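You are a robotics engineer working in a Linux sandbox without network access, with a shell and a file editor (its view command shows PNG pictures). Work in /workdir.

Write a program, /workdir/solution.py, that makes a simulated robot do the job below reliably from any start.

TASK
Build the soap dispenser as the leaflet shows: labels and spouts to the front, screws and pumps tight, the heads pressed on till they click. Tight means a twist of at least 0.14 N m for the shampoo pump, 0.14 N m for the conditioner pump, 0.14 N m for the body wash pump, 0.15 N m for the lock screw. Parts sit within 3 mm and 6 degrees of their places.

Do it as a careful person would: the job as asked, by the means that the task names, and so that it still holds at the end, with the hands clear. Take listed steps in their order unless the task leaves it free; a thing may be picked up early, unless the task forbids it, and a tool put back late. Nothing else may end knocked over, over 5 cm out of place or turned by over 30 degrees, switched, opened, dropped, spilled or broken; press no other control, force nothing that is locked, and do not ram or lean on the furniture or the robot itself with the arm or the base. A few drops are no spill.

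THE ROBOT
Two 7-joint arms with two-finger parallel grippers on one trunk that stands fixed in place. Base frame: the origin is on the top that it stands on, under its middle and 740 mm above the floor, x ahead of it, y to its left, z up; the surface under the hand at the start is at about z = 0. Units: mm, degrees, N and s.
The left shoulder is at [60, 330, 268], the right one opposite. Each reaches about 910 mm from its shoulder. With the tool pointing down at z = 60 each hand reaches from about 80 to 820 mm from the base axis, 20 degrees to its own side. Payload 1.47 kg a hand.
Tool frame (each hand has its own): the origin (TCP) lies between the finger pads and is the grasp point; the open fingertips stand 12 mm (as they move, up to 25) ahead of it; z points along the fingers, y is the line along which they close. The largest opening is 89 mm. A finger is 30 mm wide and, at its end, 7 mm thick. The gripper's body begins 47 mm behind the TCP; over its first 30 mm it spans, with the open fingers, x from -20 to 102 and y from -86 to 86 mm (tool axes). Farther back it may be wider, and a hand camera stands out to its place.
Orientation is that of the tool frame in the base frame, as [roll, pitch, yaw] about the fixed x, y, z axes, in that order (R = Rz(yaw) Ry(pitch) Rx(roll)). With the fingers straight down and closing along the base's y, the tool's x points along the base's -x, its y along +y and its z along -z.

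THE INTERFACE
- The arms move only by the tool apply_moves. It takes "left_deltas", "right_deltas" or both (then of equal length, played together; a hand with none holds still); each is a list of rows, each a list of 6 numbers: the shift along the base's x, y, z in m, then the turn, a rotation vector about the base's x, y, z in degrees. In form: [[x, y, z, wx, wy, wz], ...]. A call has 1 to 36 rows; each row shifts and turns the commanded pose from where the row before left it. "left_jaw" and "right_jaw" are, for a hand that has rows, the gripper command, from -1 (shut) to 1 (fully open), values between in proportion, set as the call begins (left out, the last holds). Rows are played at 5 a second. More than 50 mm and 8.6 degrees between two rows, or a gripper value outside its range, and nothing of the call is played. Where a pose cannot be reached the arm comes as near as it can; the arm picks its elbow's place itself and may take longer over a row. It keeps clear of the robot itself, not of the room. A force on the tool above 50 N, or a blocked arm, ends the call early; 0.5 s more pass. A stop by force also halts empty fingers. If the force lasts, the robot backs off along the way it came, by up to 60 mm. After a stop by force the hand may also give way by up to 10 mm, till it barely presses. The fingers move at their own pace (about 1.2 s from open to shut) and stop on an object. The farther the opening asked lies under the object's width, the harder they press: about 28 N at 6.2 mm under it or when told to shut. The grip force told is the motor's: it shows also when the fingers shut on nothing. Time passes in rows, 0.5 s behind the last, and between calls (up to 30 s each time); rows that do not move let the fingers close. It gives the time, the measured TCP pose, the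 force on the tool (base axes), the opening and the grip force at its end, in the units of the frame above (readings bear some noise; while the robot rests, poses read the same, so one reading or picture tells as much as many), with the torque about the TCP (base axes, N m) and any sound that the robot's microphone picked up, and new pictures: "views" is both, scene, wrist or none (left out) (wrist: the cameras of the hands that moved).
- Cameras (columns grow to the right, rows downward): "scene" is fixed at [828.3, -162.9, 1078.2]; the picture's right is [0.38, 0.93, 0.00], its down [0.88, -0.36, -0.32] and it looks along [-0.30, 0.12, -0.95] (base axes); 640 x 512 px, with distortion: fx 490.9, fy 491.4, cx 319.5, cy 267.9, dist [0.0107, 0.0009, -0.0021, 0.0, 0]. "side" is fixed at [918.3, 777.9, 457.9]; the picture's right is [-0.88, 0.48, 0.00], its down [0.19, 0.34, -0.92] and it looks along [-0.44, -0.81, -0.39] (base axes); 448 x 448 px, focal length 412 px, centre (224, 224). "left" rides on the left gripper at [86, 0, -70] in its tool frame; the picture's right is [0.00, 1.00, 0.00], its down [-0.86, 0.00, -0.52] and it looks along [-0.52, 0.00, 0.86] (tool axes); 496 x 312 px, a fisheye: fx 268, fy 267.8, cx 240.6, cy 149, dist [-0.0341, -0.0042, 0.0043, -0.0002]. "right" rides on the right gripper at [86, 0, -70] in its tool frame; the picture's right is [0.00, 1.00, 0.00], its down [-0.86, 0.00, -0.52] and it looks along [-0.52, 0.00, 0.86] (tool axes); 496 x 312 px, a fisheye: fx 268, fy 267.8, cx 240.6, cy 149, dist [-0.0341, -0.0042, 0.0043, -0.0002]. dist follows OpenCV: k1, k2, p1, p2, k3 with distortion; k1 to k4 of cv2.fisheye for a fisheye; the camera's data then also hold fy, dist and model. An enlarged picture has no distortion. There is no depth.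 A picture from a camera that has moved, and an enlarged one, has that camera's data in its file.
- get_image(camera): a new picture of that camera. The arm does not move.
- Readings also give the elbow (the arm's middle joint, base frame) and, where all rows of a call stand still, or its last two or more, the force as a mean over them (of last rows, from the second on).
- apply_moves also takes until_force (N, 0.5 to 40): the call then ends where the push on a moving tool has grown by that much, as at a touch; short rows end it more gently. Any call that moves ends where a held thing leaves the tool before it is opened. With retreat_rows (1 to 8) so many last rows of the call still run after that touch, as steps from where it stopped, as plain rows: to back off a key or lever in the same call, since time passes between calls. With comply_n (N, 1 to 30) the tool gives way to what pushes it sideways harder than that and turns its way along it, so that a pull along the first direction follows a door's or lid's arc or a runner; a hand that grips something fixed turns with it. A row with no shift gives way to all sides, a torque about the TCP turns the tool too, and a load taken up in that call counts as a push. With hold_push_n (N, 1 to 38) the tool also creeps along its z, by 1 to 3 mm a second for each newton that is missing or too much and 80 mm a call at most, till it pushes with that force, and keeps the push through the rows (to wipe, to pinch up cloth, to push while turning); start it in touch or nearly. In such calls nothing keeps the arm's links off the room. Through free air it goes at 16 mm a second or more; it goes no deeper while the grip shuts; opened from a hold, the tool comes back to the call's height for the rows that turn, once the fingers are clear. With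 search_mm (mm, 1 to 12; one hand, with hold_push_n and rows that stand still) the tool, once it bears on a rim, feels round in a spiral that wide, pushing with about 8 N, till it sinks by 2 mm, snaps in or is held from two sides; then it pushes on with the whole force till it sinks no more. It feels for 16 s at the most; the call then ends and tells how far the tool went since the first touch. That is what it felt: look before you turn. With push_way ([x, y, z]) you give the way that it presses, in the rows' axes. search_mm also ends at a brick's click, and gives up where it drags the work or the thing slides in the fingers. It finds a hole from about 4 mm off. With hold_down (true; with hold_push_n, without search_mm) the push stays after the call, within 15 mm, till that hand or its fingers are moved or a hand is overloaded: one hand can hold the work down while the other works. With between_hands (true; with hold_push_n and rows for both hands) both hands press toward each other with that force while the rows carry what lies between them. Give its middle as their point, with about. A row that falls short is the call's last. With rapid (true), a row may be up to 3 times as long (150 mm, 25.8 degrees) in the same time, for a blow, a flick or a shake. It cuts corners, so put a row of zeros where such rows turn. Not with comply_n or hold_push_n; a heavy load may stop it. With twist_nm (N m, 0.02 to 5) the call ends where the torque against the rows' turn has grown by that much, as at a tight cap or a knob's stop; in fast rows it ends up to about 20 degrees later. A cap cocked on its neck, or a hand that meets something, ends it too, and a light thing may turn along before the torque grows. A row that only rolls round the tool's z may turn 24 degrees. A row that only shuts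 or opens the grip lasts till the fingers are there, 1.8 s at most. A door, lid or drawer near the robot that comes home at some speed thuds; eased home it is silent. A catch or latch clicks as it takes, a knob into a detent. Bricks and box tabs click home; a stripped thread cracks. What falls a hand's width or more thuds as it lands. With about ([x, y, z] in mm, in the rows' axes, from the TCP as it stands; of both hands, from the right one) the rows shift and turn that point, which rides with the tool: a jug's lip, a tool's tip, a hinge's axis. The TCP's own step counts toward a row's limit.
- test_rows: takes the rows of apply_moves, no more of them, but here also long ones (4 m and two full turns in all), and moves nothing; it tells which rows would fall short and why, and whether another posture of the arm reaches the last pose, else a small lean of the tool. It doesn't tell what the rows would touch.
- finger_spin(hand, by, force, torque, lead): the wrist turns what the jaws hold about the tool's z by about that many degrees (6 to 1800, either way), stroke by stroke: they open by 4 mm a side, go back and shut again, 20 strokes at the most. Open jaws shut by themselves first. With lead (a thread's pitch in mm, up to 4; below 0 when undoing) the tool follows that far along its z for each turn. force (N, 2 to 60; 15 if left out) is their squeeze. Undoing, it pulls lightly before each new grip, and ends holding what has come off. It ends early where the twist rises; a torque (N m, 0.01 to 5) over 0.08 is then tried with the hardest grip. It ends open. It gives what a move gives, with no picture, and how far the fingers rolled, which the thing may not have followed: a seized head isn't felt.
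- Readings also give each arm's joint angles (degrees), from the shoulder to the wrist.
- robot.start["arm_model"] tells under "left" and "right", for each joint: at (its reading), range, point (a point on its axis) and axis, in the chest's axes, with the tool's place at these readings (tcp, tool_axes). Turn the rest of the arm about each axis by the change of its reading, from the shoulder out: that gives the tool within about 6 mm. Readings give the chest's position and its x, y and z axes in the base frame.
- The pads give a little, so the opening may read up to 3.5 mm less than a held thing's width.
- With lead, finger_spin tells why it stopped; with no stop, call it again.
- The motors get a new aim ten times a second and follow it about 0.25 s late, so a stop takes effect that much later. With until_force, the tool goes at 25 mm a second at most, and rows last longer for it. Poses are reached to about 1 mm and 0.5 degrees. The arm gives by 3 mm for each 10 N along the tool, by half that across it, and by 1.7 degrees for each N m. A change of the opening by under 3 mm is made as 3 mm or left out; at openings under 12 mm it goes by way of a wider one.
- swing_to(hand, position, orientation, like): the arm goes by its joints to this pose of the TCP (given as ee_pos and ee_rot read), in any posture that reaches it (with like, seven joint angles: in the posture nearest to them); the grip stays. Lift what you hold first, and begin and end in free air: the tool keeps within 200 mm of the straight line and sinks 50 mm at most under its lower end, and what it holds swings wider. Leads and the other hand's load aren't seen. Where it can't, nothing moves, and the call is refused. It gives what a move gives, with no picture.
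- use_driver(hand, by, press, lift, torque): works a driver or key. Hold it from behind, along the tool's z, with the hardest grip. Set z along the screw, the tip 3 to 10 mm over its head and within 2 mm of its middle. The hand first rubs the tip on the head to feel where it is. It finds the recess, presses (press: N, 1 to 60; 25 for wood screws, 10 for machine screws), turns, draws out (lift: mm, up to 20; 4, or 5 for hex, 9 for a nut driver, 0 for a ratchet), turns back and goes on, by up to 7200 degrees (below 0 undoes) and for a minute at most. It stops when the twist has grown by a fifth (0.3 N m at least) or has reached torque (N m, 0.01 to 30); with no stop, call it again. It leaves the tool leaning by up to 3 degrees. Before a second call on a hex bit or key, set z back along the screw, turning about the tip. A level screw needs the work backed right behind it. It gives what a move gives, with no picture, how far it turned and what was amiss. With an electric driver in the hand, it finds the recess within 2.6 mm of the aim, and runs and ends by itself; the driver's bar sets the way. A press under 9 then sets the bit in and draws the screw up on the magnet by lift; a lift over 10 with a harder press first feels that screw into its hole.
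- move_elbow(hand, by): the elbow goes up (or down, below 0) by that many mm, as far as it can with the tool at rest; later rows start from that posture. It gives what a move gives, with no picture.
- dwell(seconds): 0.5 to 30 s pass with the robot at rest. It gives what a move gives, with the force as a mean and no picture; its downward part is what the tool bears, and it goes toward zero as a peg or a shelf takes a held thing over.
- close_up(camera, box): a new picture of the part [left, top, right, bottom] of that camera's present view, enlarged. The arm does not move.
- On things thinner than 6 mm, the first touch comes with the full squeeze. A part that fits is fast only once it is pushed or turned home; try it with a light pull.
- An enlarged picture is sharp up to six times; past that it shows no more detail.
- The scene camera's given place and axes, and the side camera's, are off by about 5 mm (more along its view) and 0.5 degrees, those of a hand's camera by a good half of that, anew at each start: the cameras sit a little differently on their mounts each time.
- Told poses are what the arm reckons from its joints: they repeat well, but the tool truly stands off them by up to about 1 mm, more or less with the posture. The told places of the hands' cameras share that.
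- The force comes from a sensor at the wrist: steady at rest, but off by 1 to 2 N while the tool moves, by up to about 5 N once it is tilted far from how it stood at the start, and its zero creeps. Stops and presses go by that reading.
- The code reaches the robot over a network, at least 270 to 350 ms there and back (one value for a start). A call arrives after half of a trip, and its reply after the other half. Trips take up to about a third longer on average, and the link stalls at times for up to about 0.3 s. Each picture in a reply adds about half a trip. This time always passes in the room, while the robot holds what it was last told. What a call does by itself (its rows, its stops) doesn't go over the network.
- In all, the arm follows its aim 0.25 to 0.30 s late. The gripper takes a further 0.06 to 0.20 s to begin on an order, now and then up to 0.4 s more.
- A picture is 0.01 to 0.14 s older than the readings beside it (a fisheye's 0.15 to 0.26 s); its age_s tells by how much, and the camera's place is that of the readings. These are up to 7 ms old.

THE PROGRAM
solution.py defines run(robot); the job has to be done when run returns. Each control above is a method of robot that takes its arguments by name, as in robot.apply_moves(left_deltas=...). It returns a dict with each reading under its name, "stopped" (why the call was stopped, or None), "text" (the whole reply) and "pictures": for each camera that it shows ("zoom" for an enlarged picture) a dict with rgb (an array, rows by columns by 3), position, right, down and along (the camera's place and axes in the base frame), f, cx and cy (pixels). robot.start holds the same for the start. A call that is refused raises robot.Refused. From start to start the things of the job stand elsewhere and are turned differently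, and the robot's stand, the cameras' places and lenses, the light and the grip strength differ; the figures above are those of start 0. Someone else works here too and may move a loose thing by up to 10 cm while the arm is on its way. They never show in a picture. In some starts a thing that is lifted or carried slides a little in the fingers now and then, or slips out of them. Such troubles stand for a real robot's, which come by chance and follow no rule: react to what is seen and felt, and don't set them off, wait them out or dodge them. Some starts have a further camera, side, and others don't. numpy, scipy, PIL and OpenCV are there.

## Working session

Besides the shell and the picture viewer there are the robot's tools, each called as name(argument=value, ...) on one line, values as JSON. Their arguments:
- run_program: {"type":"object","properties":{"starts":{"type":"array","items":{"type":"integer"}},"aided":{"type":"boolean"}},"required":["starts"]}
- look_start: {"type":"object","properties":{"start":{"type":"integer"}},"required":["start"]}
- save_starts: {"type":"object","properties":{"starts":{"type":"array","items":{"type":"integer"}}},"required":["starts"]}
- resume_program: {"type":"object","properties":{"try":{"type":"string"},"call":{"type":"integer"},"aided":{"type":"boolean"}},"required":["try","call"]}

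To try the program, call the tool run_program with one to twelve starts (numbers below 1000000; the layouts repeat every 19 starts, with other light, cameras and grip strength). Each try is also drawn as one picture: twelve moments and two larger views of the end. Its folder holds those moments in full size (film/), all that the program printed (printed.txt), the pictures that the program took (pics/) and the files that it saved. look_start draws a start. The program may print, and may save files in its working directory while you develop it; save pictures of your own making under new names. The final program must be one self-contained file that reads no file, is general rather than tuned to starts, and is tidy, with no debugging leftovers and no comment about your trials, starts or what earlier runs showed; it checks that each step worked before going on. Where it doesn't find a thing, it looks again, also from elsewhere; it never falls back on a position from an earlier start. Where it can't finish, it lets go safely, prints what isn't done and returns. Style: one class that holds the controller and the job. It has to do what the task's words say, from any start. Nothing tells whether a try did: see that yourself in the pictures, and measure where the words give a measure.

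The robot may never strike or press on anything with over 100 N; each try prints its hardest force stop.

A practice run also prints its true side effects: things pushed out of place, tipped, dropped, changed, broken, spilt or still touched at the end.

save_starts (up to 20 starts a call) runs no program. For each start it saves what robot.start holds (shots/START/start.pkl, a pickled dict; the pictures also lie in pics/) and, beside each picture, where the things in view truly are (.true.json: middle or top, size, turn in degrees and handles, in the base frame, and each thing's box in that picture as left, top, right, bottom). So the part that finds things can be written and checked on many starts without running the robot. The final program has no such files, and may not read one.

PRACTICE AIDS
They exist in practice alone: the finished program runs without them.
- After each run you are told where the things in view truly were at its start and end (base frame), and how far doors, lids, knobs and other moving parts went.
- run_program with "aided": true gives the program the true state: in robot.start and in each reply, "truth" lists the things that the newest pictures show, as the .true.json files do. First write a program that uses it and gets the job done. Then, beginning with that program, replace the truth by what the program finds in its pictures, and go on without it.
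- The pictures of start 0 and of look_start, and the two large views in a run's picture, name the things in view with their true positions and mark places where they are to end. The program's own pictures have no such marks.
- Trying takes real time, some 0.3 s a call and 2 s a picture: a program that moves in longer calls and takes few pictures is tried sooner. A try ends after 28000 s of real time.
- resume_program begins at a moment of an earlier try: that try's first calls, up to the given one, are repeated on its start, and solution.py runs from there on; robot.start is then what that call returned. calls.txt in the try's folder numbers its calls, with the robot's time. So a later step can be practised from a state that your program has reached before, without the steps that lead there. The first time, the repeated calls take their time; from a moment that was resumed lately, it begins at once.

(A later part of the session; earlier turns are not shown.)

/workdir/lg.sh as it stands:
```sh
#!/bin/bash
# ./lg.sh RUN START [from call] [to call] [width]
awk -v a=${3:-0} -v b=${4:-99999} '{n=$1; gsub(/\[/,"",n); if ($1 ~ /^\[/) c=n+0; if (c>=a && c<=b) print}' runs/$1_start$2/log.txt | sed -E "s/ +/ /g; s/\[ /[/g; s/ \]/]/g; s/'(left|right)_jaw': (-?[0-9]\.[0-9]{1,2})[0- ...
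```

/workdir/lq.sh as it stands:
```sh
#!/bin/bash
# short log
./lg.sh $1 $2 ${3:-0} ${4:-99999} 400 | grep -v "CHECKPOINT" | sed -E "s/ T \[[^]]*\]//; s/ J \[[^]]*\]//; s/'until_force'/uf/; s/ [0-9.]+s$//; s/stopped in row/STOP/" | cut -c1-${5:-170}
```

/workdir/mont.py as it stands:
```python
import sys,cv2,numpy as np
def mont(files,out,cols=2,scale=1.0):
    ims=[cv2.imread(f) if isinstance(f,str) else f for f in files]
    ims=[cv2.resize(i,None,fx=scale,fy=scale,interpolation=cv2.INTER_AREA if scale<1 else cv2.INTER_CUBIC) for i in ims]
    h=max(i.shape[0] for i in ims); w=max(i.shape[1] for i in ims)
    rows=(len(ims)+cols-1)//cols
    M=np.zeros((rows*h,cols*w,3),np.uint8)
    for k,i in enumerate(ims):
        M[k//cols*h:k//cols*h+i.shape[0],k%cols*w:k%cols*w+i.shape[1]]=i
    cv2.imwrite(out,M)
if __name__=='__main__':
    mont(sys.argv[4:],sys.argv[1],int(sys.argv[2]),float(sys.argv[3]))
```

View /tmp/m.jpg

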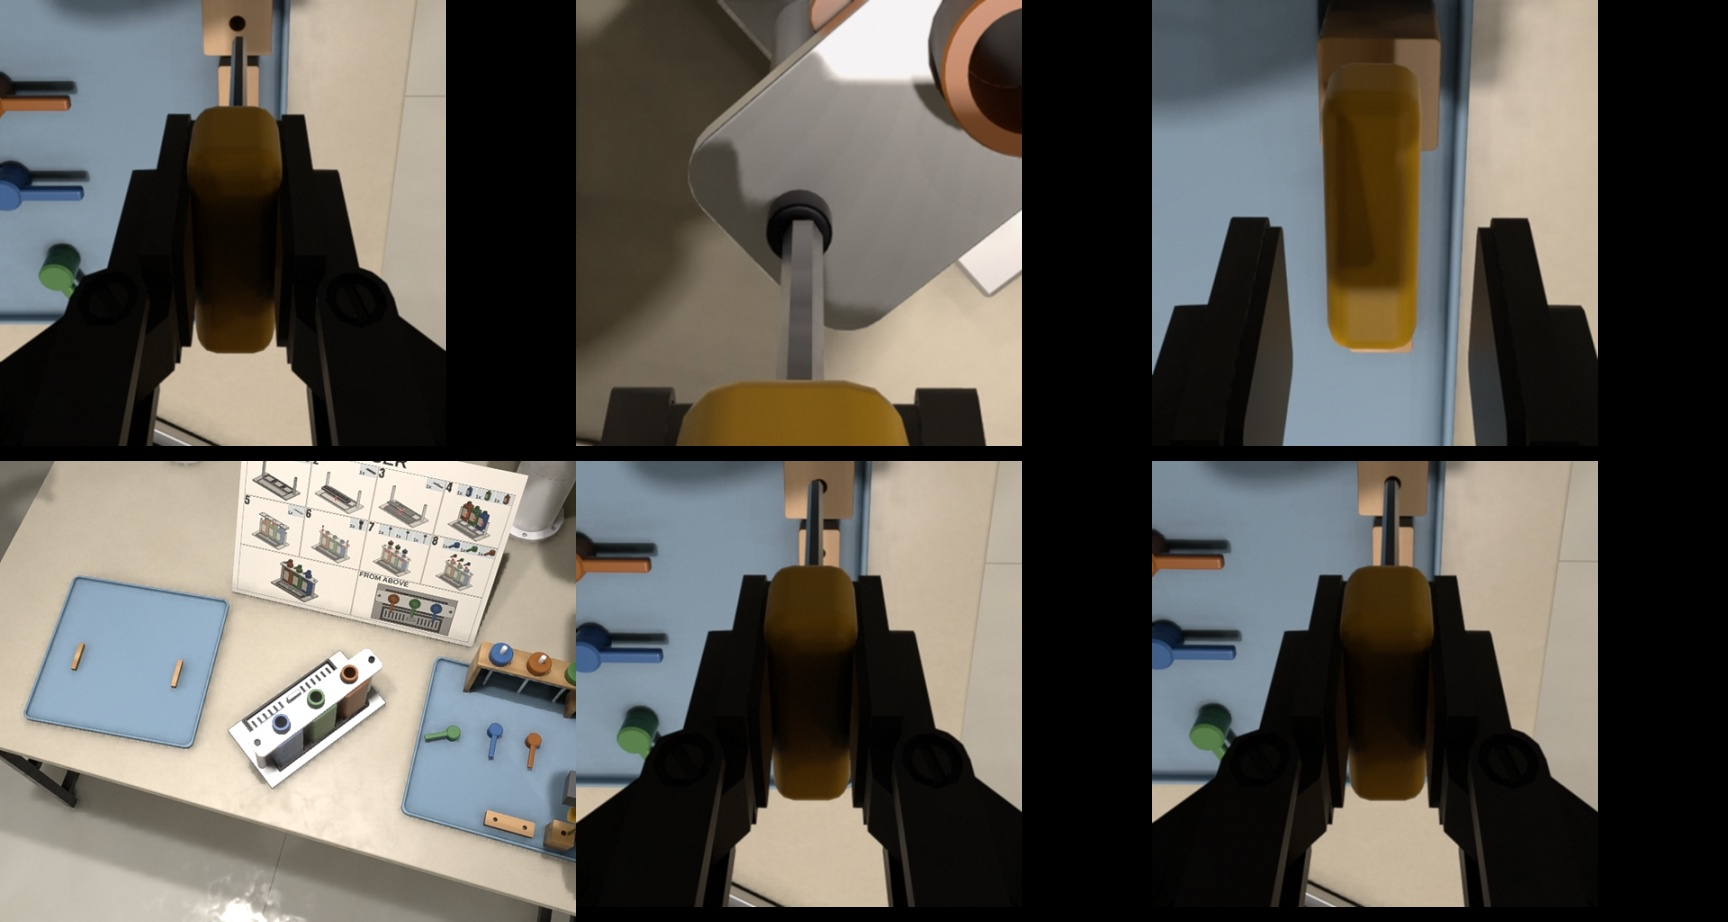

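```bash
cd /workdir && grep -n "STEP tight" runs/021_start189/log.txt; grep "PLAN key" runs/*/log.txt | grep 021_ | cut -c1-150; N=$(grep "STEP tight" runs/021_start189/log.txt | sed 's/\[\([0-9]*\) .*/\1/'); ./lg.sh 021 189 $N $((N+32)) 260 | grep -v "TRUE body"
```

```text
590:[382 5332] STEP tightening the screws t1102
runs/021_start173/log.txt:[380 5146] PLAN key left w17.5 take 0.3 lean 0 wound 84 cost 0.0 
runs/021_start177/log.txt:[356 4800] PLAN key left w17.5 take 0.4 lean 8 wound 82 cost 0.4 
runs/021_start178/log.txt:[373 5152] PLAN key left w17.5 take 0.3 lean 8 wound 80 cost 0.2 
runs/021_start179/log.txt:[390 5393] PLAN key left w17.5 take 0.2 lean 0 wound 79 cost 0.0 
runs/021_start180/log.txt:[413 5766] PLAN key left w17.5 take 0.6 lean 16 wound 80 cost 0.8 
runs/021_start181/log.txt:[340 4626] PLAN key left w17.5 take 1.2 lean 24 wound -85 cost 2.0 
runs/021_start184/log.txt:[349 4576] PLAN key left w17.5 take 0.3 lean 8 wound 78 cost 0.7 
runs/021_start185/log.txt:[384 5398] PLAN key left w17.5 take 0.3 lean 0 wound 87 cost 0.0 
runs/021_start186/log.txt:[376 5131] PLAN key left w17.5 take 1.2 lean 24 wound -82 cost 2.2 
runs/021_start187/log.txt:[378 5296] PLAN key left w17.5 take 0.2 lean 0 wound 79 cost 0.0 
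runs/021_start188/log.txt:[673 7344] PLAN key left w17.5 take 0.2 lean 0 wound 72 cost 0.0 
runs/021_start189/log.txt:[382 5332] PLAN key left w17.5 take 0.7 lean 16 wound -83 cost 0.9 
382 fit74 second screw [459.42 -159.81 104.17 31.18 0.] d [0.02 -0.23 1.17 0. 0. 0.] score 0.93
382 left second screw 1.2 True
382 STEP tightening the screws t1102
382 LOCK first screw [([637.0, -52.0, 115.0], -40.0), ([459.0, -161.0, 115.0], -10.0)]
382 PLAN key left w17.5 take 0.7 lean 16 wound -83 cost 0.9 
383 r 14 t1107 [329.3 -540.9 330.4] y-38 l0.4 F [0.7 0.6 0.4] T [-0.09 0.07 -0.01] gap 20.4 0.0 J [-15, -28, -17, 126, -8, 82, 8] 
384 l move_elbow {'by': 100} t1109 [330.6 539.1 330.1] y38 l0.2 F [-0.1 -0.2 -0.5] T [0.02 -0.05 0.] gap 19.6 0.1 J [-4, -30, -26, 125, -13, 83, 13] 
385 l 22 {jaw -0.37} t1115 [636.4 295.8 166.8] y-87 l15.9 F [-0.5 -0.5 -0.9] T [0.02 -0.1 0.03] gap 27.6 0.0 J [17, 25, -23, 97, 29, 63, -104] 
386 fit75 key [634.18 301.8 4. -87.14 0.] d [2.4 -1.84 0. 0. 0. -0.52] score 0.80
387 l 2 t1118 [634.5 293.8 148.9] y-87 l15.9 F [-0.1 -0.4 -0.3] T [0.03 -0.04 -0.01] gap 28.0 0.0 J [17, 26, -22, 98, 30, 61, -106] 
388 l 9 {'until_force': 6} t1120 [634. 293.4 112.9] y-87 l15.9 F [-0.6 -0.1 -0.1] T [0. -0.13 0.02] gap 27.6 0.0 J [18, 29, -23, 100, 32, 57, -108] 
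389 l 4 {'until_force': 3} t1122 [634.3 293.4 110.] y-87 l15.9 F [-0.7 -0.1 -0.3] T [-0.01 -0.13 0.04] gap 27.6 0.0 J [18, 29, -23, 100, 33, 57, -109] 
390 l 3 {jaw -1.0} t1124 [634.3 293.4 110.1] y-87 l15.9 F [-0.7 -0.2 -0.2] T [-0.01 -0.09 0.03] gap 18.0 28.6 J [18, 29, -23, 100, 33, 57, -109] 
391 TRUE hex key [634.0, 304.0, 72.0] 93.0 tilt 2
391 l 4 {'until_force': 7} t1126 [634.6 293.8 129.8] y-87 l15.8 F [-0.8 0.1 -1.2] T [-0.02 -0.14 0.02] gap 18.0 5.6 J [18, 28, -23, 99, 31, 59, -107] 
392 TRUE hex key [633.0, 303.0, 104.0] 93.0 tilt 3
392 l 3 t1127 [634.2 293.4 162.1] y-87 l16.3 F [-0.7 0.1 -0.6] T [-0.05 -0.14 0.03] gap 18.0 27.9 J [18, 25, -23, 98, 30, 63, -106] 
393 TRUE hex key [640.0, -50.0, 208.0] -175.0 tilt 6
393 l 17 t1132 [645.1 -51.1 267.5] y5 l16.3 F [-0.7 -0.6 -0.5] T [0.07 -0.15 0.01] gap 18.0 28.1 J [56, 41, -34, 62, 13, 69, 33] 
394 TRUE hex key [640.0, -50.0, 207.0] -175.0 tilt 6
394 fit76 stand [557.95 -124.97 0. 31.44 0.] d [-1.94 -2.03 0. 0. 0. 0.26] score 0.73
395 TRUE hex key [639.0, -52.0, 186.0] -175.0 tilt 6
395 l 3 t1136 [644.6 -53.5 246.7] y4 l15.8 F [-0.4 -0.5 -0.9] T [0.06 -0.12 0.01] gap 18.0 27.9 J [56, 42, -34, 64, 13, 67, 33] 
396 TRUE hex key [639.0, -52.0, 177.0] -175.0 tilt 6
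396 l 4 {'until_force': 4.0} t1137 [644.9 -53.3 236.7] y4 l15.8 F [-0.6 -0.8 -0.5] T [0.1 -0.17 0.03] gap 18.0 28.0 J [57, 42, -34, 65, 13, 65, 33] 
397 fit77 first screw [636.31 -53.79 103. -58.56 0.] d [-0.11 0.5 -0. 0. 0. -0.] score 0.73
398 l 3 t1140 [645.1 -52.8 236.7] y5 l15.8 F [-1.3 0. 2.5] T [0.17 -0.1 0.03] gap 18.0 27.9 J [57, 42, -34, 66, 14, 65, 33] 
399 tip +1.4 -1.2 c0.40
400 TRUE hex key [644.0, -53.0, 177.0] -175.0 tilt 6
400 l 5 t1142 [649.5 -54. 236.8] y5 l16.0 F [-2.3 -0.8 3.9] T [0.08 0.02 0.02] gap 18.0 27.5 J [56, 43, -34, 64, 14, 65, 33] 
401 TRUE hex key [646.0, -51.0, 171.0] -175.0 tilt 6
401 l 3 t1144 [651.8 -51.8 231.5] y4 l16.1 F [-0.7 -0.6 -1.] T [0.07 -0.16 0.02] gap 18.0 28.3 J [56, 43, -33, 64, 14, 65, 32] 
401 FAILED tightening the screws the left hand does not reach [651. -53. 235.]
402 TRUE hex key [646.0, -51.0, 172.0] -175.0 tilt 6
403 r dwell {'seconds': 0.5} t1146 [329.6 -540.6 330.4] y-38 l0.4 F [0.7 0.6 0.7] T [-0.09 0.08 -0.01] gap 20.4 0.2 J [-15, -28, -17, 126, -8, 82, 8] 
403 TEXT 
404 TRUE hex key [646.0, -51.0, 197.0] -175.0 tilt 6
404 l 5 {'until_force': 8} t1148 [651.8 -52.4 256.5] y4 l16.0 F [-0.8 -0.7 -1.] T [0.09 -0.16 0.03] gap 18.0 27.6 J [54, 43, -33, 60, 13, 69, 33] 
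405 TRUE hex key [312.0, 527.0, 274.0] -142.0 tilt 10
405 l 21 t1153 [329.7 540.4 330.2] y38 l0.1 F [-0.5 -0.5 -0.2] T [0.05 -0.1 -0.01] gap 18.0 28.4 J [37, -51, -48, 123, -35, 96, 36] 
408 find stand [557.69 -121.84 0. 31.08 0.] [0.79 0.79 0.78 0.55]
408 find pump tray [531.64 209.37 0. 92.41 0.] [0.85 0.85 0.54 0.39]
408 find flask tray [523.55 -413.58 0. 89.76 0.] [0.87 0.87 0.86 0.56]
408 find orange pump [426.92 204.58 11. 0. 0.] [0.76 0.76 0.51 0.5]
408 find green pump [424.57 260.48 11. 0. 0.] [0.74 0.74 0.54 0.53]
408 find blue pump [429.43 148.75 11. 0. 0.] [0.74 0.74 0.49 0.37]
408 find orange head [500.12 242.79 4. 1.55 0.] [0.75 0.74 0.55 0.53]
408 find green head [505. 123.03 4. 1.5 0.] [0.72 0.72 0.71 0.57]
408 find blue head [502.7 183.03 4. 1.34 0.] [0.72 0.71 0.66 0.5]
408 LOCK first screw [([637.0, -52.0, 115.0], -40.0), ([459.0, -161.0, 115.0], -10.0)]
409 TRUE hex key [312.0, 526.0, 274.0] -142.0 tilt 10
409 l move_elbow {'by': 100} t1186 [330.4 539.6 330.6] y38 l0.1 F [0. -0.1 -0.7] T [0.01 -0.03 -0.01] gap 18.0 28.3 J [-7, -30, -24, 125, -12, 82, 12] 
410 TRUE hex key [639.0, -50.0, 207.0] -175.0 tilt 6
410 l 22 t1192 [644.6 -50.4 267.4] y5 l15.8 F [-0.6 -0.3 -0.9] T [0.04 -0.14 0.] gap 18.0 28.0 J [28, 39, 14, 61, -21, 71, 48] 
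411 fit78 stand [558. -125.04 0. 31.52 0.] d [-1.39 -2.9 0. 0. 0. 0.44] score 0.72
412 TRUE hex key [639.0, -52.0, 187.0] -175.0 tilt 7
412 l 3 t1196 [644.7 -52.9 246.9] y5 l16.3 F [-0.4 -0.2 -0.8] T [0.01 -0.11 0.] gap 18.0 27.9 J [28, 38, 14, 65, -21, 67, 50] 
413 TRUE hex key [639.0, -52.0, 177.0] -175.0 tilt 6
413 l 3 {'until_force': 4.0} t1198 [644.7 -53. 237.1] y5 l16.3 F [-0.4 -0.3 -0.1] T [0.05 -0.09 0.02] gap 18.0 28.3 J [28, 38, 14, 66, -21, 66, 50] 
414 fit79 first screw [636.23 -53.66 103. -58.48 0.] d [-0.1 0. -0. 0. 0. -0.] score 0.77
```

```bash
cd /workdir && grep "STEP\|FAILED\|PLAN" runs/021_start188/log.txt | head -14 | cut -c1-150; N=$(grep "STEP the drip grid" runs/021_start188/log.txt | head -1 | sed 's/\[\([0-9]*\) .*/\1/'); ./lq.sh 021 188 $((N-14)) $((N+34)) 150
```

```text
[0 1] STEP finding the parts t0
[27 779] STEP the drip pan t106
[27 779] PLAN pan right w2.8 take 0.2 lean 0 wound 80 cost 0.0 
[44 975] STEP the drip grid t172
[44 975] PLAN grid left w8 take 0.3 lean 0 wound 84 cost 0.3 
[58 1090] PLAN grid left w8 take 0.3 lean 2 wound 85 cost 0.3 
[107 1461] FAILED the drip grid the grid does not go into its place
[136 1652] FAILED the drip grid the grid does not go into its place
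[162 1835] FAILED the drip grid the grid does not go into its place
[207 2192] STEP the drip grid t501
[210 2339] PLAN grid left w8 take 0.3 lean 2 wound 84 cost 0.3 
[220 2463] PLAN grid left w8 take 0.3 lean 2 wound 84 cost 0.3 
[280 3199] FAILED the drip grid the grid does not go into its place
[332 3684] FAILED the drip grid the grid does not go into its place
30 r 2 t144 [601.4 -229.7 50.3] y89 l0.2 F [-0.1 -0.6 0.] gap 13.9 0.1 
31 r 4 {uf: 6} t146 [601.6 -230.1 38.3] y89 l0.2 F [0. -0.5 0.1] gap 13.9 0.0 
32 r 4 {uf: 3} t147 [601.7 -230.1 35.3] y89 l0.2 F [0.2 -0.4 0.2] gap 13.9 0.0 
33 r 3 {jaw -1.0} t149 [601.7 -230.1 35.3] y89 l0.2 F [0.2 -0.4 0.2] gap 2.8 24.5 
34 TRUE drip pan [620.0, -229.0, 32.0] 89.0 tilt 0
34 r 4 {uf: 7} t151 [601.5 -229.4 56.1] y89 l0.2 F [-0.2 -0.3 -0.7] gap 2.8 24.9 
35 TRUE drip pan [506.0, 89.0, 55.0] 68.0 tilt 0
35 r 16 t155 [489. 95.7 79.6] y68 l0.1 F [0.2 -0.3 -0.3] gap 2.8 25.2 
36 moved 1.1
36 fit1 held pan [506.98 89.46 47.87 -111.7 0.22] d [-0.97 -0.07 -0.04 -0.05 -0.1 -0.17] score 0.75
36 fit2 stand [538.31 75.92 0. -111.03 0.] d [0.6 0.59 0. 0. 0. 0.5] score 0.73
37 TRUE drip pan [506.0, 89.0, 35.0] 69.0 tilt 0
37 r 3 t161 [488.3 95.6 58.8] y69 l0.1 F [-0.3 -0.1 -0.4] gap 2.8 24.6 
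38 TRUE drip pan [506.0, 89.0, 25.0] 69.0 tilt 0
38 r 3 {uf: 4.0} t162 [488.9 95.6 49.4] y69 l0.1 F [0. -0.3 -0.6] gap 2.8 25.1 
39 moved 0.4
39 fit3 held pan [506.91 88.81 17.98 -111.22 0.16] d [-0.04 0.05 -0.05 -0.06 -0.1 -0.21] score 0.87
39 fit4 stand [538. 76.38 0. -111.41 0.] d [-0.32 -0.45 0. 0. 0. -0.38] score 0.70
40 r 3 t165 [489. 95.5 49.5] y69 l0.4 F [-0.1 -0.2 -0.3] gap 2.8 24.9 
41 TRUE drip pan [506.0, 89.0, 17.0] 68.0 tilt 0
41 r 11 {uf: 3} t168 [488.3 95.6 41.3] y69 l0.3 F [-0.1 -0.2 1.] gap 2.8 25.1 STOP 11 
41 short pan [0. 0.] -0.2
42 r 3 {jaw -0.68} t170 [488.3 95.5 41.3] y69 l0.3 F [-0.1 -0.3 0.1] gap 13.9 0.0 
43 r 4 t172 [488.3 95.7 86.] y68 l0.3 F [-0.2 -0.3 -0.2] gap 13.9 0.1 
44 fit5 pan [506.46 88.61 9.95 -111.74 0.] d [0.13 0.16 -0.05 0. 0. -0.33] score 0.82
44 seated pan 0.82 [0.13 0.16 -0.05 0. 0. -0.33]
44 STEP the drip grid t172
44 PLAN grid left w8 take 0.3 lean 0 wound 84 cost 0.3 
45 r 21 t179 [328.6 -539.9 329.7] y-38 l0.3 F [-0.1 -0.2 0.1] gap 13.9 0.0 
46 l move_elbow {'by': 100} t181 [330.1 539. 330.8] y38 l0.2 F [-0.1 -0.4 -0.3] gap 88.7 0.2 
47 l 14 {jaw -0.59} t186 [583.9 354.7 78.2] y86 l0.2 F [0. -0.5 -0.5] gap 17.7 0.0 
48 fit6 grid [582.11 357.04 4. 87.7 0.] d [2.07 1.8 0. 0. 0. 1.27] score 0.55
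49 l 13 t190 [329.5 537.7 330.4] y38 l0.4 F [-0.2 -0.4 -0.4] gap 17.7 0.0 
50 l 3 t192 [330.4 540.2 330.6] y38 l0.3 F [0.2 -0.2 -0.2] gap 17.7 0.1 
53 find grid [583.77 354.83 4. 86.47 0.] [0.95 0.95 0.77 0.72]
54 l 15 t200 [605.1 328.1 165.6] y-52 l0.1 F [0.1 -0.6 -0.2] gap 17.7 0.0 
56 l 17 t206 [600.7 385.4 102.8] y58 l0.1 F [-0.1 -0.6 -0.3] gap 17.7 0.0 
57 l 3 t207 [602.2 384.6 102.] y57 l0.4 F [-0.1 -0.5 -0.2] gap 17.7 0.1 
58 examined [581.72 354.46 2.74 87.7 1.76] 0.67
58 fit7 examined [581.83 354.46 2.8 87.79 1.29] d [-0.49 1.91 -1.2 -0. 1.29 1.32] score 0.64
58 PLAN grid left w8 take 0.3 lean 2 wound 85 cost 0.3 
59 l 8 {jaw -0.59} t213 [582.3 353.9 78.3] y88 l1.9 F [0.2 -0.4 -0.1] gap 17.7 0.0 
60 fit8 grid [581.64 355.18 2.74 87.44 1.76] d [0.71 0.11 0.01 0. -0.01 -0.26] score 0.51
61 l 2 t215 [582.7 355. 59.3] y87 l1.9 F [-0.1 -0.2 0.1] gap 17.7 0.0 
62 l 5 {uf: 6} t217 [582.6 355. 43.3] y87 l1.8 F [0.1 -0.4 -0.3] gap 17.7 0.1 
63 l 5 {uf: 3} t219 [582.4 354.7 40.2] y87 l1.8 F [-0.1 -0.3 -0.4] gap 17.7 0.0 
64 l 3 {jaw -1.0} t221 [582.4 354.7 40.2] y87 l1.8 F [-0.1 0. -0.1] gap 8.1 27.6 
65 TRUE drip grid [582.0, 355.0, 36.0] 87.0 tilt 0
65 l 4 {uf: 7} t222 [582.4 354.8 60.7] y87 l1.8 F [0.2 -0.3 -1.3] gap 8.1 27.7 
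66 TRUE drip grid [504.0, 86.0, 72.0] -112.0 tilt 2
66 l 32 t230 [504.4 87.8 96.5] y249 l0.3 F [-0.1 -0.5 -1.1] gap 8.1 27.4 
67 TRUE drip grid [506.0, 87.0, 71.0] -112.0 tilt 1
67 l 3 t232 [506.7 88.6 95.6] y249 l0.3 F [-0.2 -0.2 -1.3] gap 8.1 27.6 
68 slid grid [1.02 0.43 4.37 0.04 -0.25 0.15] 0.4374962910453228 0.7682766885581341
68 moved 5.5
68 fit9 held grid [506.07 85.77 62.62 -111.33 0.6] d [1.02 0.43 4.37 0.04 -0.25 0.15] score 0.77
68 fit10 stand [538.66 76.17 0. -110.9 0.] d [-0.04 0.69 0. 0. 0. 0.51] score 0.81
69 TRUE drip grid [507.0, 89.0, 46.0] -111.0 tilt 1
69 l 3 t237 [507.8 90.6 71.] y249 l0.4 F [-0.1 -0.3 -1.1] gap 8.1 27.7 
70 TRUE drip grid [507.0, 90.0, 36.0] -111.0 tilt 1
70 l 3 {uf: 4.0} t238 [507.7 90.9 60.9] y249 l0.4 F [0.1 -0.6 -1.4] gap 8.1 27.4 
71 TRUE drip grid [507.0, 89.0, 37.0] -111.0 tilt 1
71 moved 0.3
71 fit11 held grid [507.04 88.62 27.68 -110.82 0.12] d [-0.19 -0.14 -0.12 -0.03 -0.01 -0.01] score 0.89
71 fit12 stand [538.75 76.79 0. -111.2 0.] d [-0.61 -0.14 0. 0. 0. -0.3] score 0.56
72 TRUE drip grid [509.0, 93.0, 45.0] -111.0 tilt 12
72 l 6 t242 [504. 94.3 69.1] y249 l12.5 F [0. -0.4 -1.5] gap 8.1 28.2 
73 TRUE drip grid [509.0, 92.0, 38.0] -111.0 tilt 12
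73 l 10 {uf: 3} t245 [504.1 93.7 61.6] y249 l12.5 F [0.2 -0.8 -0.1] gap 8.1 28.2 
73 dipped grid -1 0 1.5
74 TRUE drip grid [507.0, 87.0, 38.0] -111.0 tilt 12
74 TRUE drip pan [506.0, 88.0, 17.0] 69.0 tilt 0
74 l 9 {uf: 2.5} t248 [501.7 87.9 61.6] y249 l12.5 F [-0.1 -0.2 -0.4] gap 8.1 27.8 
75 TRUE drip grid [509.0, 87.0, 33.0] -112.0 tilt 12
75 l 4 {uf: 4} t249 [504.4 90.4 56.8] y248 l11.8 F [0. -0.2 -0.1] gap 8.1 27.9 STOP 4 ( 
76 TRUE drip grid [509.0, 86.0, 33.0] -111.0 tilt 12
76 l 3 {uf: 4} t251 [504. 89.1 56.5] y249 l12.4 F [0. 0.1 -0.1] gap 8.1 27.9 STOP 3 ( 
77 TRUE drip grid [508.0, 86.0, 39.0] -112.0 tilt 12
77 l 2 t252 [503.6 89.2 62.5] y249 l12.3 F [0.3 -0.5 -1.1] gap 8.1 27.8 
78 TRUE drip grid [509.0, 93.0, 44.0] -111.0 tilt 13
78 l 5 t254 [504.6 94.8 68.2] y249 l13.0 F [0.1 -0.3 -1.5] gap 8.1 27.7 
```

```bash
cd /workdir && grep "mount " runs/021_start*/log.txt | grep -v scene | cut -c10-150; ./lq.sh 021 188 78 108 130 | grep -v TRUE; python3 mont.py /tmp/m.jpg 3 0.9 runs/021_start188/fit00{6,7,9}.jpg runs/021_start188/fit01{0,1,2}.jpg
```

```text
start173/log.txt:[14 497] mount left [ 1.96  2.37  4.89  0.23 -0.    0.05] stand [488.54  -3.55   0.    21.67   0.  ] [0.85 0.81 0.85 0.81]
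start173/log.txt:[24 640] mount right [ 2.38 -3.61  0.18  0.33 -0.34 -0.2 ] stand [488.85  -3.58   0.    21.44   0.  ] [0.84 0.88 0.68 0.77]
start173/log.txt:[308 4187]       TEXT stopped in row 3 (left hand): the torque grew by the amount asked; the commanded pose is now the measu
start173/log.txt:[312 4242]       TEXT stopped in row 3 (left hand): the torque grew by the amount asked; the commanded pose is now the measu
start173/log.txt:[369 5049]       TEXT stopped in row 11 (right hand): the torque grew by the amount asked; the commanded pose is now the mea
start173/log.txt:[373 5093]       TEXT stopped in row 3 (right hand): the torque grew by the amount asked; the commanded pose is now the meas
start173/log.txt:[400 5326]       TEXT stopped in row 4 (left hand): the torque grew by the amount asked; the commanded pose is now the measu
start173/log.txt:[412 5444]       TEXT stopped in row 6 (left hand): the torque grew by the amount asked; the commanded pose is now the measu
start177/log.txt:[14 506] mount left [ 1.7  -1.73 -0.67  0.09  0.23  0.  ] stand [536.74  -0.78   0.   110.09   0.  ] [0.64 0.83 0.59 0.9 ]
start177/log.txt:[24 652] mount right [ 2.21  0.04  6.77 -0.26  0.05 -0.17] stand [537.21  -0.1    0.   110.59   0.  ] [0.85 0.88 0.92 0.89]
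start177/log.txt:[271 3544]       TEXT stopped in row 5 (right hand): the torque grew by the amount asked; the commanded pose is now the meas
start177/log.txt:[279 3677]       TEXT stopped in row 2 (right hand): the torque grew by the amount asked; the commanded pose is now the meas
start177/log.txt:[345 4709]       TEXT stopped in row 3 (left hand): the torque grew by the amount asked; the commanded pose is now the measu
start177/log.txt:[349 4742]       TEXT stopped in row 3 (left hand): the torque grew by the amount asked; the commanded pose is now the measu
start177/log.txt:[375 4989]       TEXT stopped in row 17 (left hand): the torque grew by the amount asked; the commanded pose is now the meas
start177/log.txt:[392 5196]       TEXT stopped in row 4 (left hand): the torque grew by the amount asked; the commanded pose is now the measu
start178/log.txt:[15 470] mount left [-0.2  -1.47 -5.2   0.05  0.13  0.13] stand [ 503.07  -36.75    0.   -155.91    0.  ] [0.86 0.82 0.83 0.
start178/log.txt:[25 613] mount right [-0.9   0.35  1.01 -0.03 -0.04  0.14] stand [ 503.33  -35.94    0.   -155.23    0.  ] [0.74 0.79 0.77 0
start178/log.txt:[296 4072]       TEXT stopped in row 4 (right hand): the torque grew by the amount asked; the commanded pose is now the meas
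start178/log.txt:[300 4125]       TEXT stopped in row 3 (right hand): the torque grew by the amount asked; the commanded pose is now the meas
start178/log.txt:[362 5049]       TEXT stopped in row 6 (left hand): the torque grew by the amount asked; the commanded pose is now the measu
start178/log.txt:[366 5094]       TEXT stopped in row 3 (left hand): the torque grew by the amount asked; the commanded pose is now the measu
start178/log.txt:[392 5342]       TEXT stopped in row 11 (left hand): the torque grew by the amount asked; the commanded pose is now the meas
start178/log.txt:[406 5489]       TEXT stopped in row 13 (left hand): the torque grew by the amount asked; the commanded pose is now the meas
start179/log.txt:[16 411] mount left [ 1.18  1.53 -1.41  0.25  0.28 -0.05] stand [484.05  54.81   0.   144.66   0.  ] [0.68 0.77 0.86 0.84]
start179/log.txt:[27 534] mount right [-1.07 -0.51 -1.03  0.14  0.08 -0.1 ] stand [484.72  54.65   0.   144.67   0.  ] [0.83 0.9  0.76 0.8 ]
start179/log.txt:[311 4246]       TEXT stopped in row 4 (left hand): the torque grew by the amount asked; the commanded pose is now the measu
start179/log.txt:[315 4289]       TEXT stopped in row 4 (left hand): the torque grew by the amount asked; the commanded pose is now the measu
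start179/log.txt:[409 5584]       TEXT stopped in row 10 (left hand): the torque grew by the amount asked; the commanded pose is now the meas
start179/log.txt:[421 5736]       TEXT stopped in row 17 (left hand): the torque grew by the amount asked; the commanded pose is now the meas
start180/log.txt:[15 462] mount left [-1.67 -2.29 -3.05  0.09  0.07  0.06] stand [560.34  31.48   0.   153.01   0.  ] [0.7  0.83 0.84 0.86]
start180/log.txt:[26 614] mount right [-0.24 -0.8   1.08 -0.07  0.12  0.15] stand [560.9   32.19   0.   153.06   0.  ] [0.75 0.86 0.73 0.88]
start180/log.txt:[337 4707]       TEXT stopped in row 5 (right hand): the torque grew by the amount asked; the commanded pose is now the meas
start180/log.txt:[341 4745]       TEXT stopped in row 3 (right hand): the torque grew by the amount asked; the commanded pose is now the meas
start180/log.txt:[402 5657]       TEXT stopped in row 3 (left hand): the torque grew by the amount asked; the commanded pose is now the measu
start180/log.txt:[406 5709]       TEXT stopped in row 5 (left hand): the torque grew by the amount asked; the commanded pose is now the measu
start180/log.txt:[432 5928]       TEXT stopped in row 8 (left hand): the torque grew by the amount asked; the commanded pose is now the measu
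start180/log.txt:[444 6043]       TEXT stopped in row 17 (left hand): the torque grew by the amount asked; the commanded pose is now the meas
start181/log.txt:[15 427] mount left [ 1.26 -1.62 -0.22 -0.22 -0.15  0.2 ] stand [556.86 -81.78   0.   -82.69   0.  ] [0.78 0.81 0.65 0.82]
start181/log.txt:[25 552] mount right [-0.32  1.57  0.64 -0.29 -0.04 -0.12] stand [556.51 -82.51   0.   -82.48   0.  ] [0.9  0.8  0.83 0.89]
start181/log.txt:[259 3438]       TEXT stopped in row 4 (right hand): the torque grew by the amount asked; the commanded pose is now the meas
start181/log.txt:[263 3477]       TEXT stopped in row 3 (right hand): the torque grew by the amount asked; the commanded pose is now the meas
start181/log.txt:[325 4436]       TEXT stopped in row 4 (left hand): the torque grew by the amount asked; the commanded pose is now the measu
start181/log.txt:[333 4581]       TEXT stopped in row 11 (left hand): the torque grew by the amount asked; the commanded pose is now the meas
start181/log.txt:[359 4785]       TEXT stopped in row 4 (left hand): the torque grew by the amount asked; the commanded pose is now the measu
start181/log.txt:[371 4928]       TEXT stopped in row 16 (left hand): the torque grew by the amount asked; the commanded pose is now the meas
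start184/log.txt:[15 493] mount left [ 2.7  -1.3  -2.2   0.01  0.05 -0.11] stand [551.31  49.18   0.   -37.01   0.  ] [0.8  0.83 0.74 0.78]
start184/log.txt:[25 632] mount right [ 0.08  0.39 -0.8  -0.02 -0.07 -0.13] stand [551.12  49.64   0.   -37.06   0.  ] [0.87 0.78 0.71 0.85]
start184/log.txt:[270 3485]       TEXT stopped in row 6 (left hand): the torque grew by the amount asked; the commanded pose is now the measu
start184/log.txt:[274 3512]       TEXT stopped in row 3 (left hand): the torque grew by the amount asked; the commanded pose is now the measu
start184/log.txt:[338 4484]       TEXT stopped in row 3 (left hand): the torque grew by the amount asked; the commanded pose is now the measu
start184/log.txt:[342 4522]       TEXT stopped in row 3 (left hand): the torque grew by the amount asked; the commanded pose is now the measu
start184/log.txt:[368 4742]       TEXT stopped in row 12 (left hand): the torque grew by the amount asked; the commanded pose is now the meas
start184/log.txt:[380 4855]       TEXT stopped in row 5 (left hand): the torque grew by the amount asked; the commanded pose is now the measu
start185/log.txt:[14 501] mount left [ 0.36  1.29  0.26  0.07  0.06 -0.05] stand [423.33 -33.64   0.    28.67   0.  ] [0.8  0.86 0.87 0.77]
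start185/log.txt:[23 654] mount right [ 1.57  2.91  1.23 -0.13  0.37  0.23] stand [423.72 -33.45   0.    28.99   0.  ] [0.86 0.89 0.8  0.74]
start185/log.txt:[309 4390]       TEXT stopped in row 3 (left hand): the torque grew by the amount asked; the commanded pose is now the measu
start185/log.txt:[313 4427]       TEXT stopped in row 3 (left hand): the torque grew by the amount asked; the commanded pose is now the measu
start185/log.txt:[373 5293]       TEXT stopped in row 3 (left hand): the torque grew by the amount asked; the commanded pose is now the measu
start185/log.txt:[377 5335]       TEXT stopped in row 3 (left hand): the torque grew by the amount asked; the commanded pose is now the measu
start185/log.txt:[408 5714]       TEXT stopped in row 17 (left hand): the torque grew by the amount asked; the commanded pose is now the meas
start185/log.txt:[425 5941]       TEXT stopped in row 4 (left hand): the torque grew by the amount asked; the commanded pose is now the measu
start186/log.txt:[15 458] mount left [ 0.3  -0.8   4.    0.14  0.04  0.15] stand [ 525.   -104.12    0.    144.73    0.  ] [0.74 0.81 0.9  0.
start186/log.txt:[25 571] mount right [-0.54  1.39  2.49 -0.1   0.01 -0.02] stand [ 524.46 -103.89    0.    144.92    0.  ] [0.76 0.83 0.74 0
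start186/log.txt:[303 4093]       TEXT stopped in row 10 (right hand): the torque grew by the amount asked; the commanded pose is now the mea
start186/log.txt:[307 4136]       TEXT stopped in row 3 (right hand): the torque grew by the amount asked; the commanded pose is now the meas
start186/log.txt:[365 5027]       TEXT stopped in row 11 (left hand): the torque grew by the amount asked; the commanded pose is now the meas
start186/log.txt:[369 5078]       TEXT stopped in row 3 (left hand): the torque grew by the amount asked; the commanded pose is now the measu
start186/log.txt:[395 5313]       TEXT stopped in row 6 (left hand): the torque grew by the amount asked; the commanded pose is now the measu
start186/log.txt:[407 5461]       TEXT stopped in row 15 (left hand): the torque grew by the amount asked; the commanded pose is now the meas
start187/log.txt:[14 467] mount left [ 0.94  1.12 -2.14 -0.23 -0.13 -0.07] stand [ 535.59   49.11    0.   -105.26    0.  ] [0.89 0.78 0.74 0.
start187/log.txt:[23 611] mount right [1.61 0.94 4.88 0.23 0.09 0.05] stand [ 534.47   51.04    0.   -105.13    0.  ] [0.82 0.81 0.85 0.82]
start187/log.txt:[302 4227]       TEXT stopped in row 4 (right hand): the torque grew by the amount asked; the commanded pose is now the meas
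start187/log.txt:[306 4265]       TEXT stopped in row 3 (right hand): the torque grew by the amount asked; the commanded pose is now the meas
start187/log.txt:[367 5172]       TEXT stopped in row 5 (left hand): the torque grew by the amount asked; the commanded pose is now the measu
start187/log.txt:[397 5488]       TEXT stopped in row 9 (left hand): the torque grew by the amount asked; the commanded pose is now the measu
start187/log.txt:[411 5671]       TEXT stopped in row 16 (left hand): the torque grew by the amount asked; the commanded pose is now the meas
start187/log.txt:[416 5734]       TEXT stopped in row 3 (left hand): the torque grew by the amount asked; the commanded pose is now the measu
start187/log.txt:[421 5798]       TEXT stopped in row 4 (left hand): the torque grew by the amount asked; the commanded pose is now the measu
start187/log.txt:[426 5866]       TEXT stopped in row 5 (left hand): the torque grew by the amount asked; the commanded pose is now the measu
start187/log.txt:[431 5927]       TEXT stopped in row 6 (left hand): the torque grew by the amount asked; the commanded pose is now the measu
start187/log.txt:[436 5986]       TEXT stopped in row 6 (left hand): the torque grew by the amount asked; the commanded pose is now the measu
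start187/log.txt:[441 6042]       TEXT stopped in row 7 (left hand): the torque grew by the amount asked; the commanded pose is now the measu
start187/log.txt:[461 6424]       TEXT stopped in row 7 (left hand): the torque grew by the amount asked; the commanded pose is now the measu
start187/log.txt:[466 6496]       TEXT stopped in row 8 (left hand): the torque grew by the amount asked; the commanded pose is now the measu
start187/log.txt:[481 6635]       TEXT stopped in row 10 (left hand): the torque grew by the amount asked; the commanded pose is now the meas
start187/log.txt:[486 6718]       TEXT stopped in row 11 (left hand): the torque grew by the amount asked; the commanded pose is now the meas
start187/log.txt:[498 6839]       TEXT stopped in row 8 (left hand): the torque grew by the amount asked; the commanded pose is now the measu
start188/log.txt:[16 462] mount left [ 1.27  4.64  1.33 -0.4   0.12 -0.14] stand [ 537.77   77.69    0.   -110.85    0.  ] [0.57 0.53 0.65 0.
start188/log.txt:[27 612] mount right [-0.61 -0.22  8.08 -0.17  0.06  0.37] stand [ 537.98   76.7     0.   -111.53    0.  ] [0.73 0.78 0.78 0
start188/log.txt:[598 6505]       TEXT stopped in row 5 (left hand): the torque grew by the amount asked; the commanded pose is now the measu
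start188/log.txt:[602 6541]       TEXT stopped in row 7 (left hand): the torque grew by the amount asked; the commanded pose is now the measu
start188/log.txt:[662 7249]       TEXT stopped in row 6 (left hand): the torque grew by the amount asked; the commanded pose is now the measu
start188/log.txt:[692 7501]       TEXT stopped in row 12 (left hand): the torque grew by the amount asked; the commanded pose is now the meas
start188/log.txt:[704 7600]       TEXT stopped in row 18 (left hand): the torque grew by the amount asked; the commanded pose is now the meas
start189/log.txt:[15 431] mount left [ 1.5   0.12  1.22 -0.06 -0.19  0.26] stand [ 557.84 -125.      0.     31.49    0.  ] [0.82 0.93 0.88 0.
start189/log.txt:[26 557] mount right [-0.54  0.16  3.66 -0.11 -0.01  0.01] stand [ 558.41 -122.3     0.     31.24    0.  ] [0.85 0.92 0.87 0
start189/log.txt:[299 4121]       TEXT stopped in row 3 (right hand): the torque grew by the amount asked; the commanded pose is now the meas
start189/log.txt:[303 4164]       TEXT stopped in row 3 (right hand): the torque grew by the amount asked; the commanded pose is now the meas
start189/log.txt:[363 5057]       TEXT stopped in row 5 (right hand): the torque grew by the amount asked; the commanded pose is now the meas
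78 l 5 t254 [504.6 94.8 68.2] y249 l13.0 F [0.1 -0.3 -1.5] gap 8.1 27.7 
79 l 10 {uf: 3} t257 [504.6 94.3 61.4] y249 l13.0 F [0.3 -0.4 0.] gap 8.1 27.5 
79 dipped grid -1 -1.3 1.3
80 l 11 {uf: 2.5} t259 [503.7 92. 61.] y249 l12.8 F [-0.2 -0.4 -0.2] gap 8.1 28.2 STOP 5 ( 
81 l 5 {uf: 4} t260 [504.7 93.3 59.5] y249 l12.0 F [-1.2 -0.4 0.4] gap 8.1 27.9 STOP 3 ( 
82 l 4 {uf: 4} t262 [504.5 92.6 59.5] y249 l12.3 F [0.1 -0.2 -0.5] gap 8.1 27.9 STOP 2 ( 
83 l 2 t263 [504.4 92.5 63.2] y249 l12.1 F [0.2 -0.6 -1.2] gap 8.1 27.7 
84 l 4 t264 [503.8 92.6 68.5] y249 l12.3 F [-0.1 -0.2 -1.2] gap 8.1 27.8 
85 l 10 {uf: 3} t267 [503.2 92. 62.3] y249 l12.3 F [0. -0.2 -1.4] gap 8.1 28.0 STOP 10 
85 dipped grid -1 1.3 2.2
86 l 9 {uf: 2.5} t270 [502.1 87.6 62.4] y249 l12.3 F [0.8 0.6 -1.2] gap 8.1 27.7 STOP 9 ( 
87 l 4 {uf: 4} t272 [504.4 89.2 57.1] y249 l12.2 F [0.2 -0.4 -1.3] gap 8.1 28.0 
88 l 9 {uf: 8} t275 [497.6 92. 56.6] y249 l11.9 F [1.9 0.4 -1.3] gap 8.1 27.6 
89 l 9 {uf: 4} t277 [501.7 90. 55.6] y249 l4.1 F [2.6 1.3 -1.1] gap 8.1 27.6 STOP 6 ( 
90 l 5 {uf: 4} t279 [504.7 89.3 54.6] y249 l1.0 F [2.5 -0.7 -0.6] gap 8.1 27.8 
91 l 8 {uf: 5} t281 [505.4 89. 49.7] y248 l0.8 F [0.8 -0.4 0.1] gap 8.1 28.6 STOP 6 ( 
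91 short grid [2.25 0.] 3.3
92 l 4 t282 [505. 88.8 60.4] y249 l1.1 F [0.1 -0.6 -1.1] gap 8.1 27.6 
93 l 6 t284 [504.3 95.7 68.1] y249 l13.0 F [0. -0.6 -1.5] gap 8.1 27.5 
94 l 10 {uf: 3} t287 [504.8 95.5 62.8] y249 l12.8 F [-0.5 -0.2 -0.2] gap 8.1 28.3 STOP 10 
94 dipped grid -1 -2.6 2.7
95 l 2 t288 [504.9 95.6 67.5] y249 l12.9 F [0. -0.5 -1.5] gap 8.1 28.7 
96 l 4 t290 [503.2 91. 68.6] y249 l12.9 F [-0.1 -0.2 -1.6] gap 8.1 28.3 
97 l 10 {uf: 3} t293 [503.1 91.5 62.7] y249 l12.7 F [-0.3 0.1 -0.3] gap 8.1 28.2 STOP 10 
97 dipped grid -1 2.6 2.6
98 l 2 t294 [503.3 91.7 67.4] y249 l12.7 F [-0.1 -0.4 -1.7] gap 8.1 27.7 
99 l 3 t296 [504.3 93. 68.8] y249 l12.7 F [-0.2 -0.3 -1.5] gap 8.1 28.1 
100 l 10 {uf: 3} t299 [504.2 93. 61.8] y249 l12.7 F [-0.7 0.1 -0.1] gap 8.1 28.3 STOP 10 
100 dipped grid -1 0 1.7
101 l 11 {uf: 2.5} t302 [502.5 87.4 62.2] y249 l12.8 F [0.1 0.2 -0.8] gap 8.1 28.4 STOP 9 ( 
102 l 4 {uf: 4} t303 [504.7 89.8 56.7] y249 l12.3 F [-0.5 -0.7 -1.] gap 8.1 28.0 
103 l 10 {uf: 8} t306 [497.7 91.7 56.7] y249 l11.9 F [0.7 1.3 -0.8] gap 8.1 27.9 
104 l 9 {uf: 4} t308 [502. 90. 54.3] y249 l3.6 F [1.1 0.7 -2.1] gap 8.1 27.4 STOP 7 ( 
105 l 4 {uf: 4} t310 [503.9 89.3 54.4] y249 l0.4 F [0. 0.2 -1.9] gap 8.1 28.4 
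106 l 8 {uf: 5} t312 [505.9 89. 49.6] y249 l0.1 F [-0.2 -0.6 -0.1] gap 8.1 27.8 STOP 7 ( 
106 short grid [2.08 0.] 3.2
107 l 4 t314 [505.3 88.9 60.6] y249 l0.4 F [-0.4 -0.2 -1.6] gap 8.1 28.1 
107 FAILED the drip grid the grid does not go into its place
```

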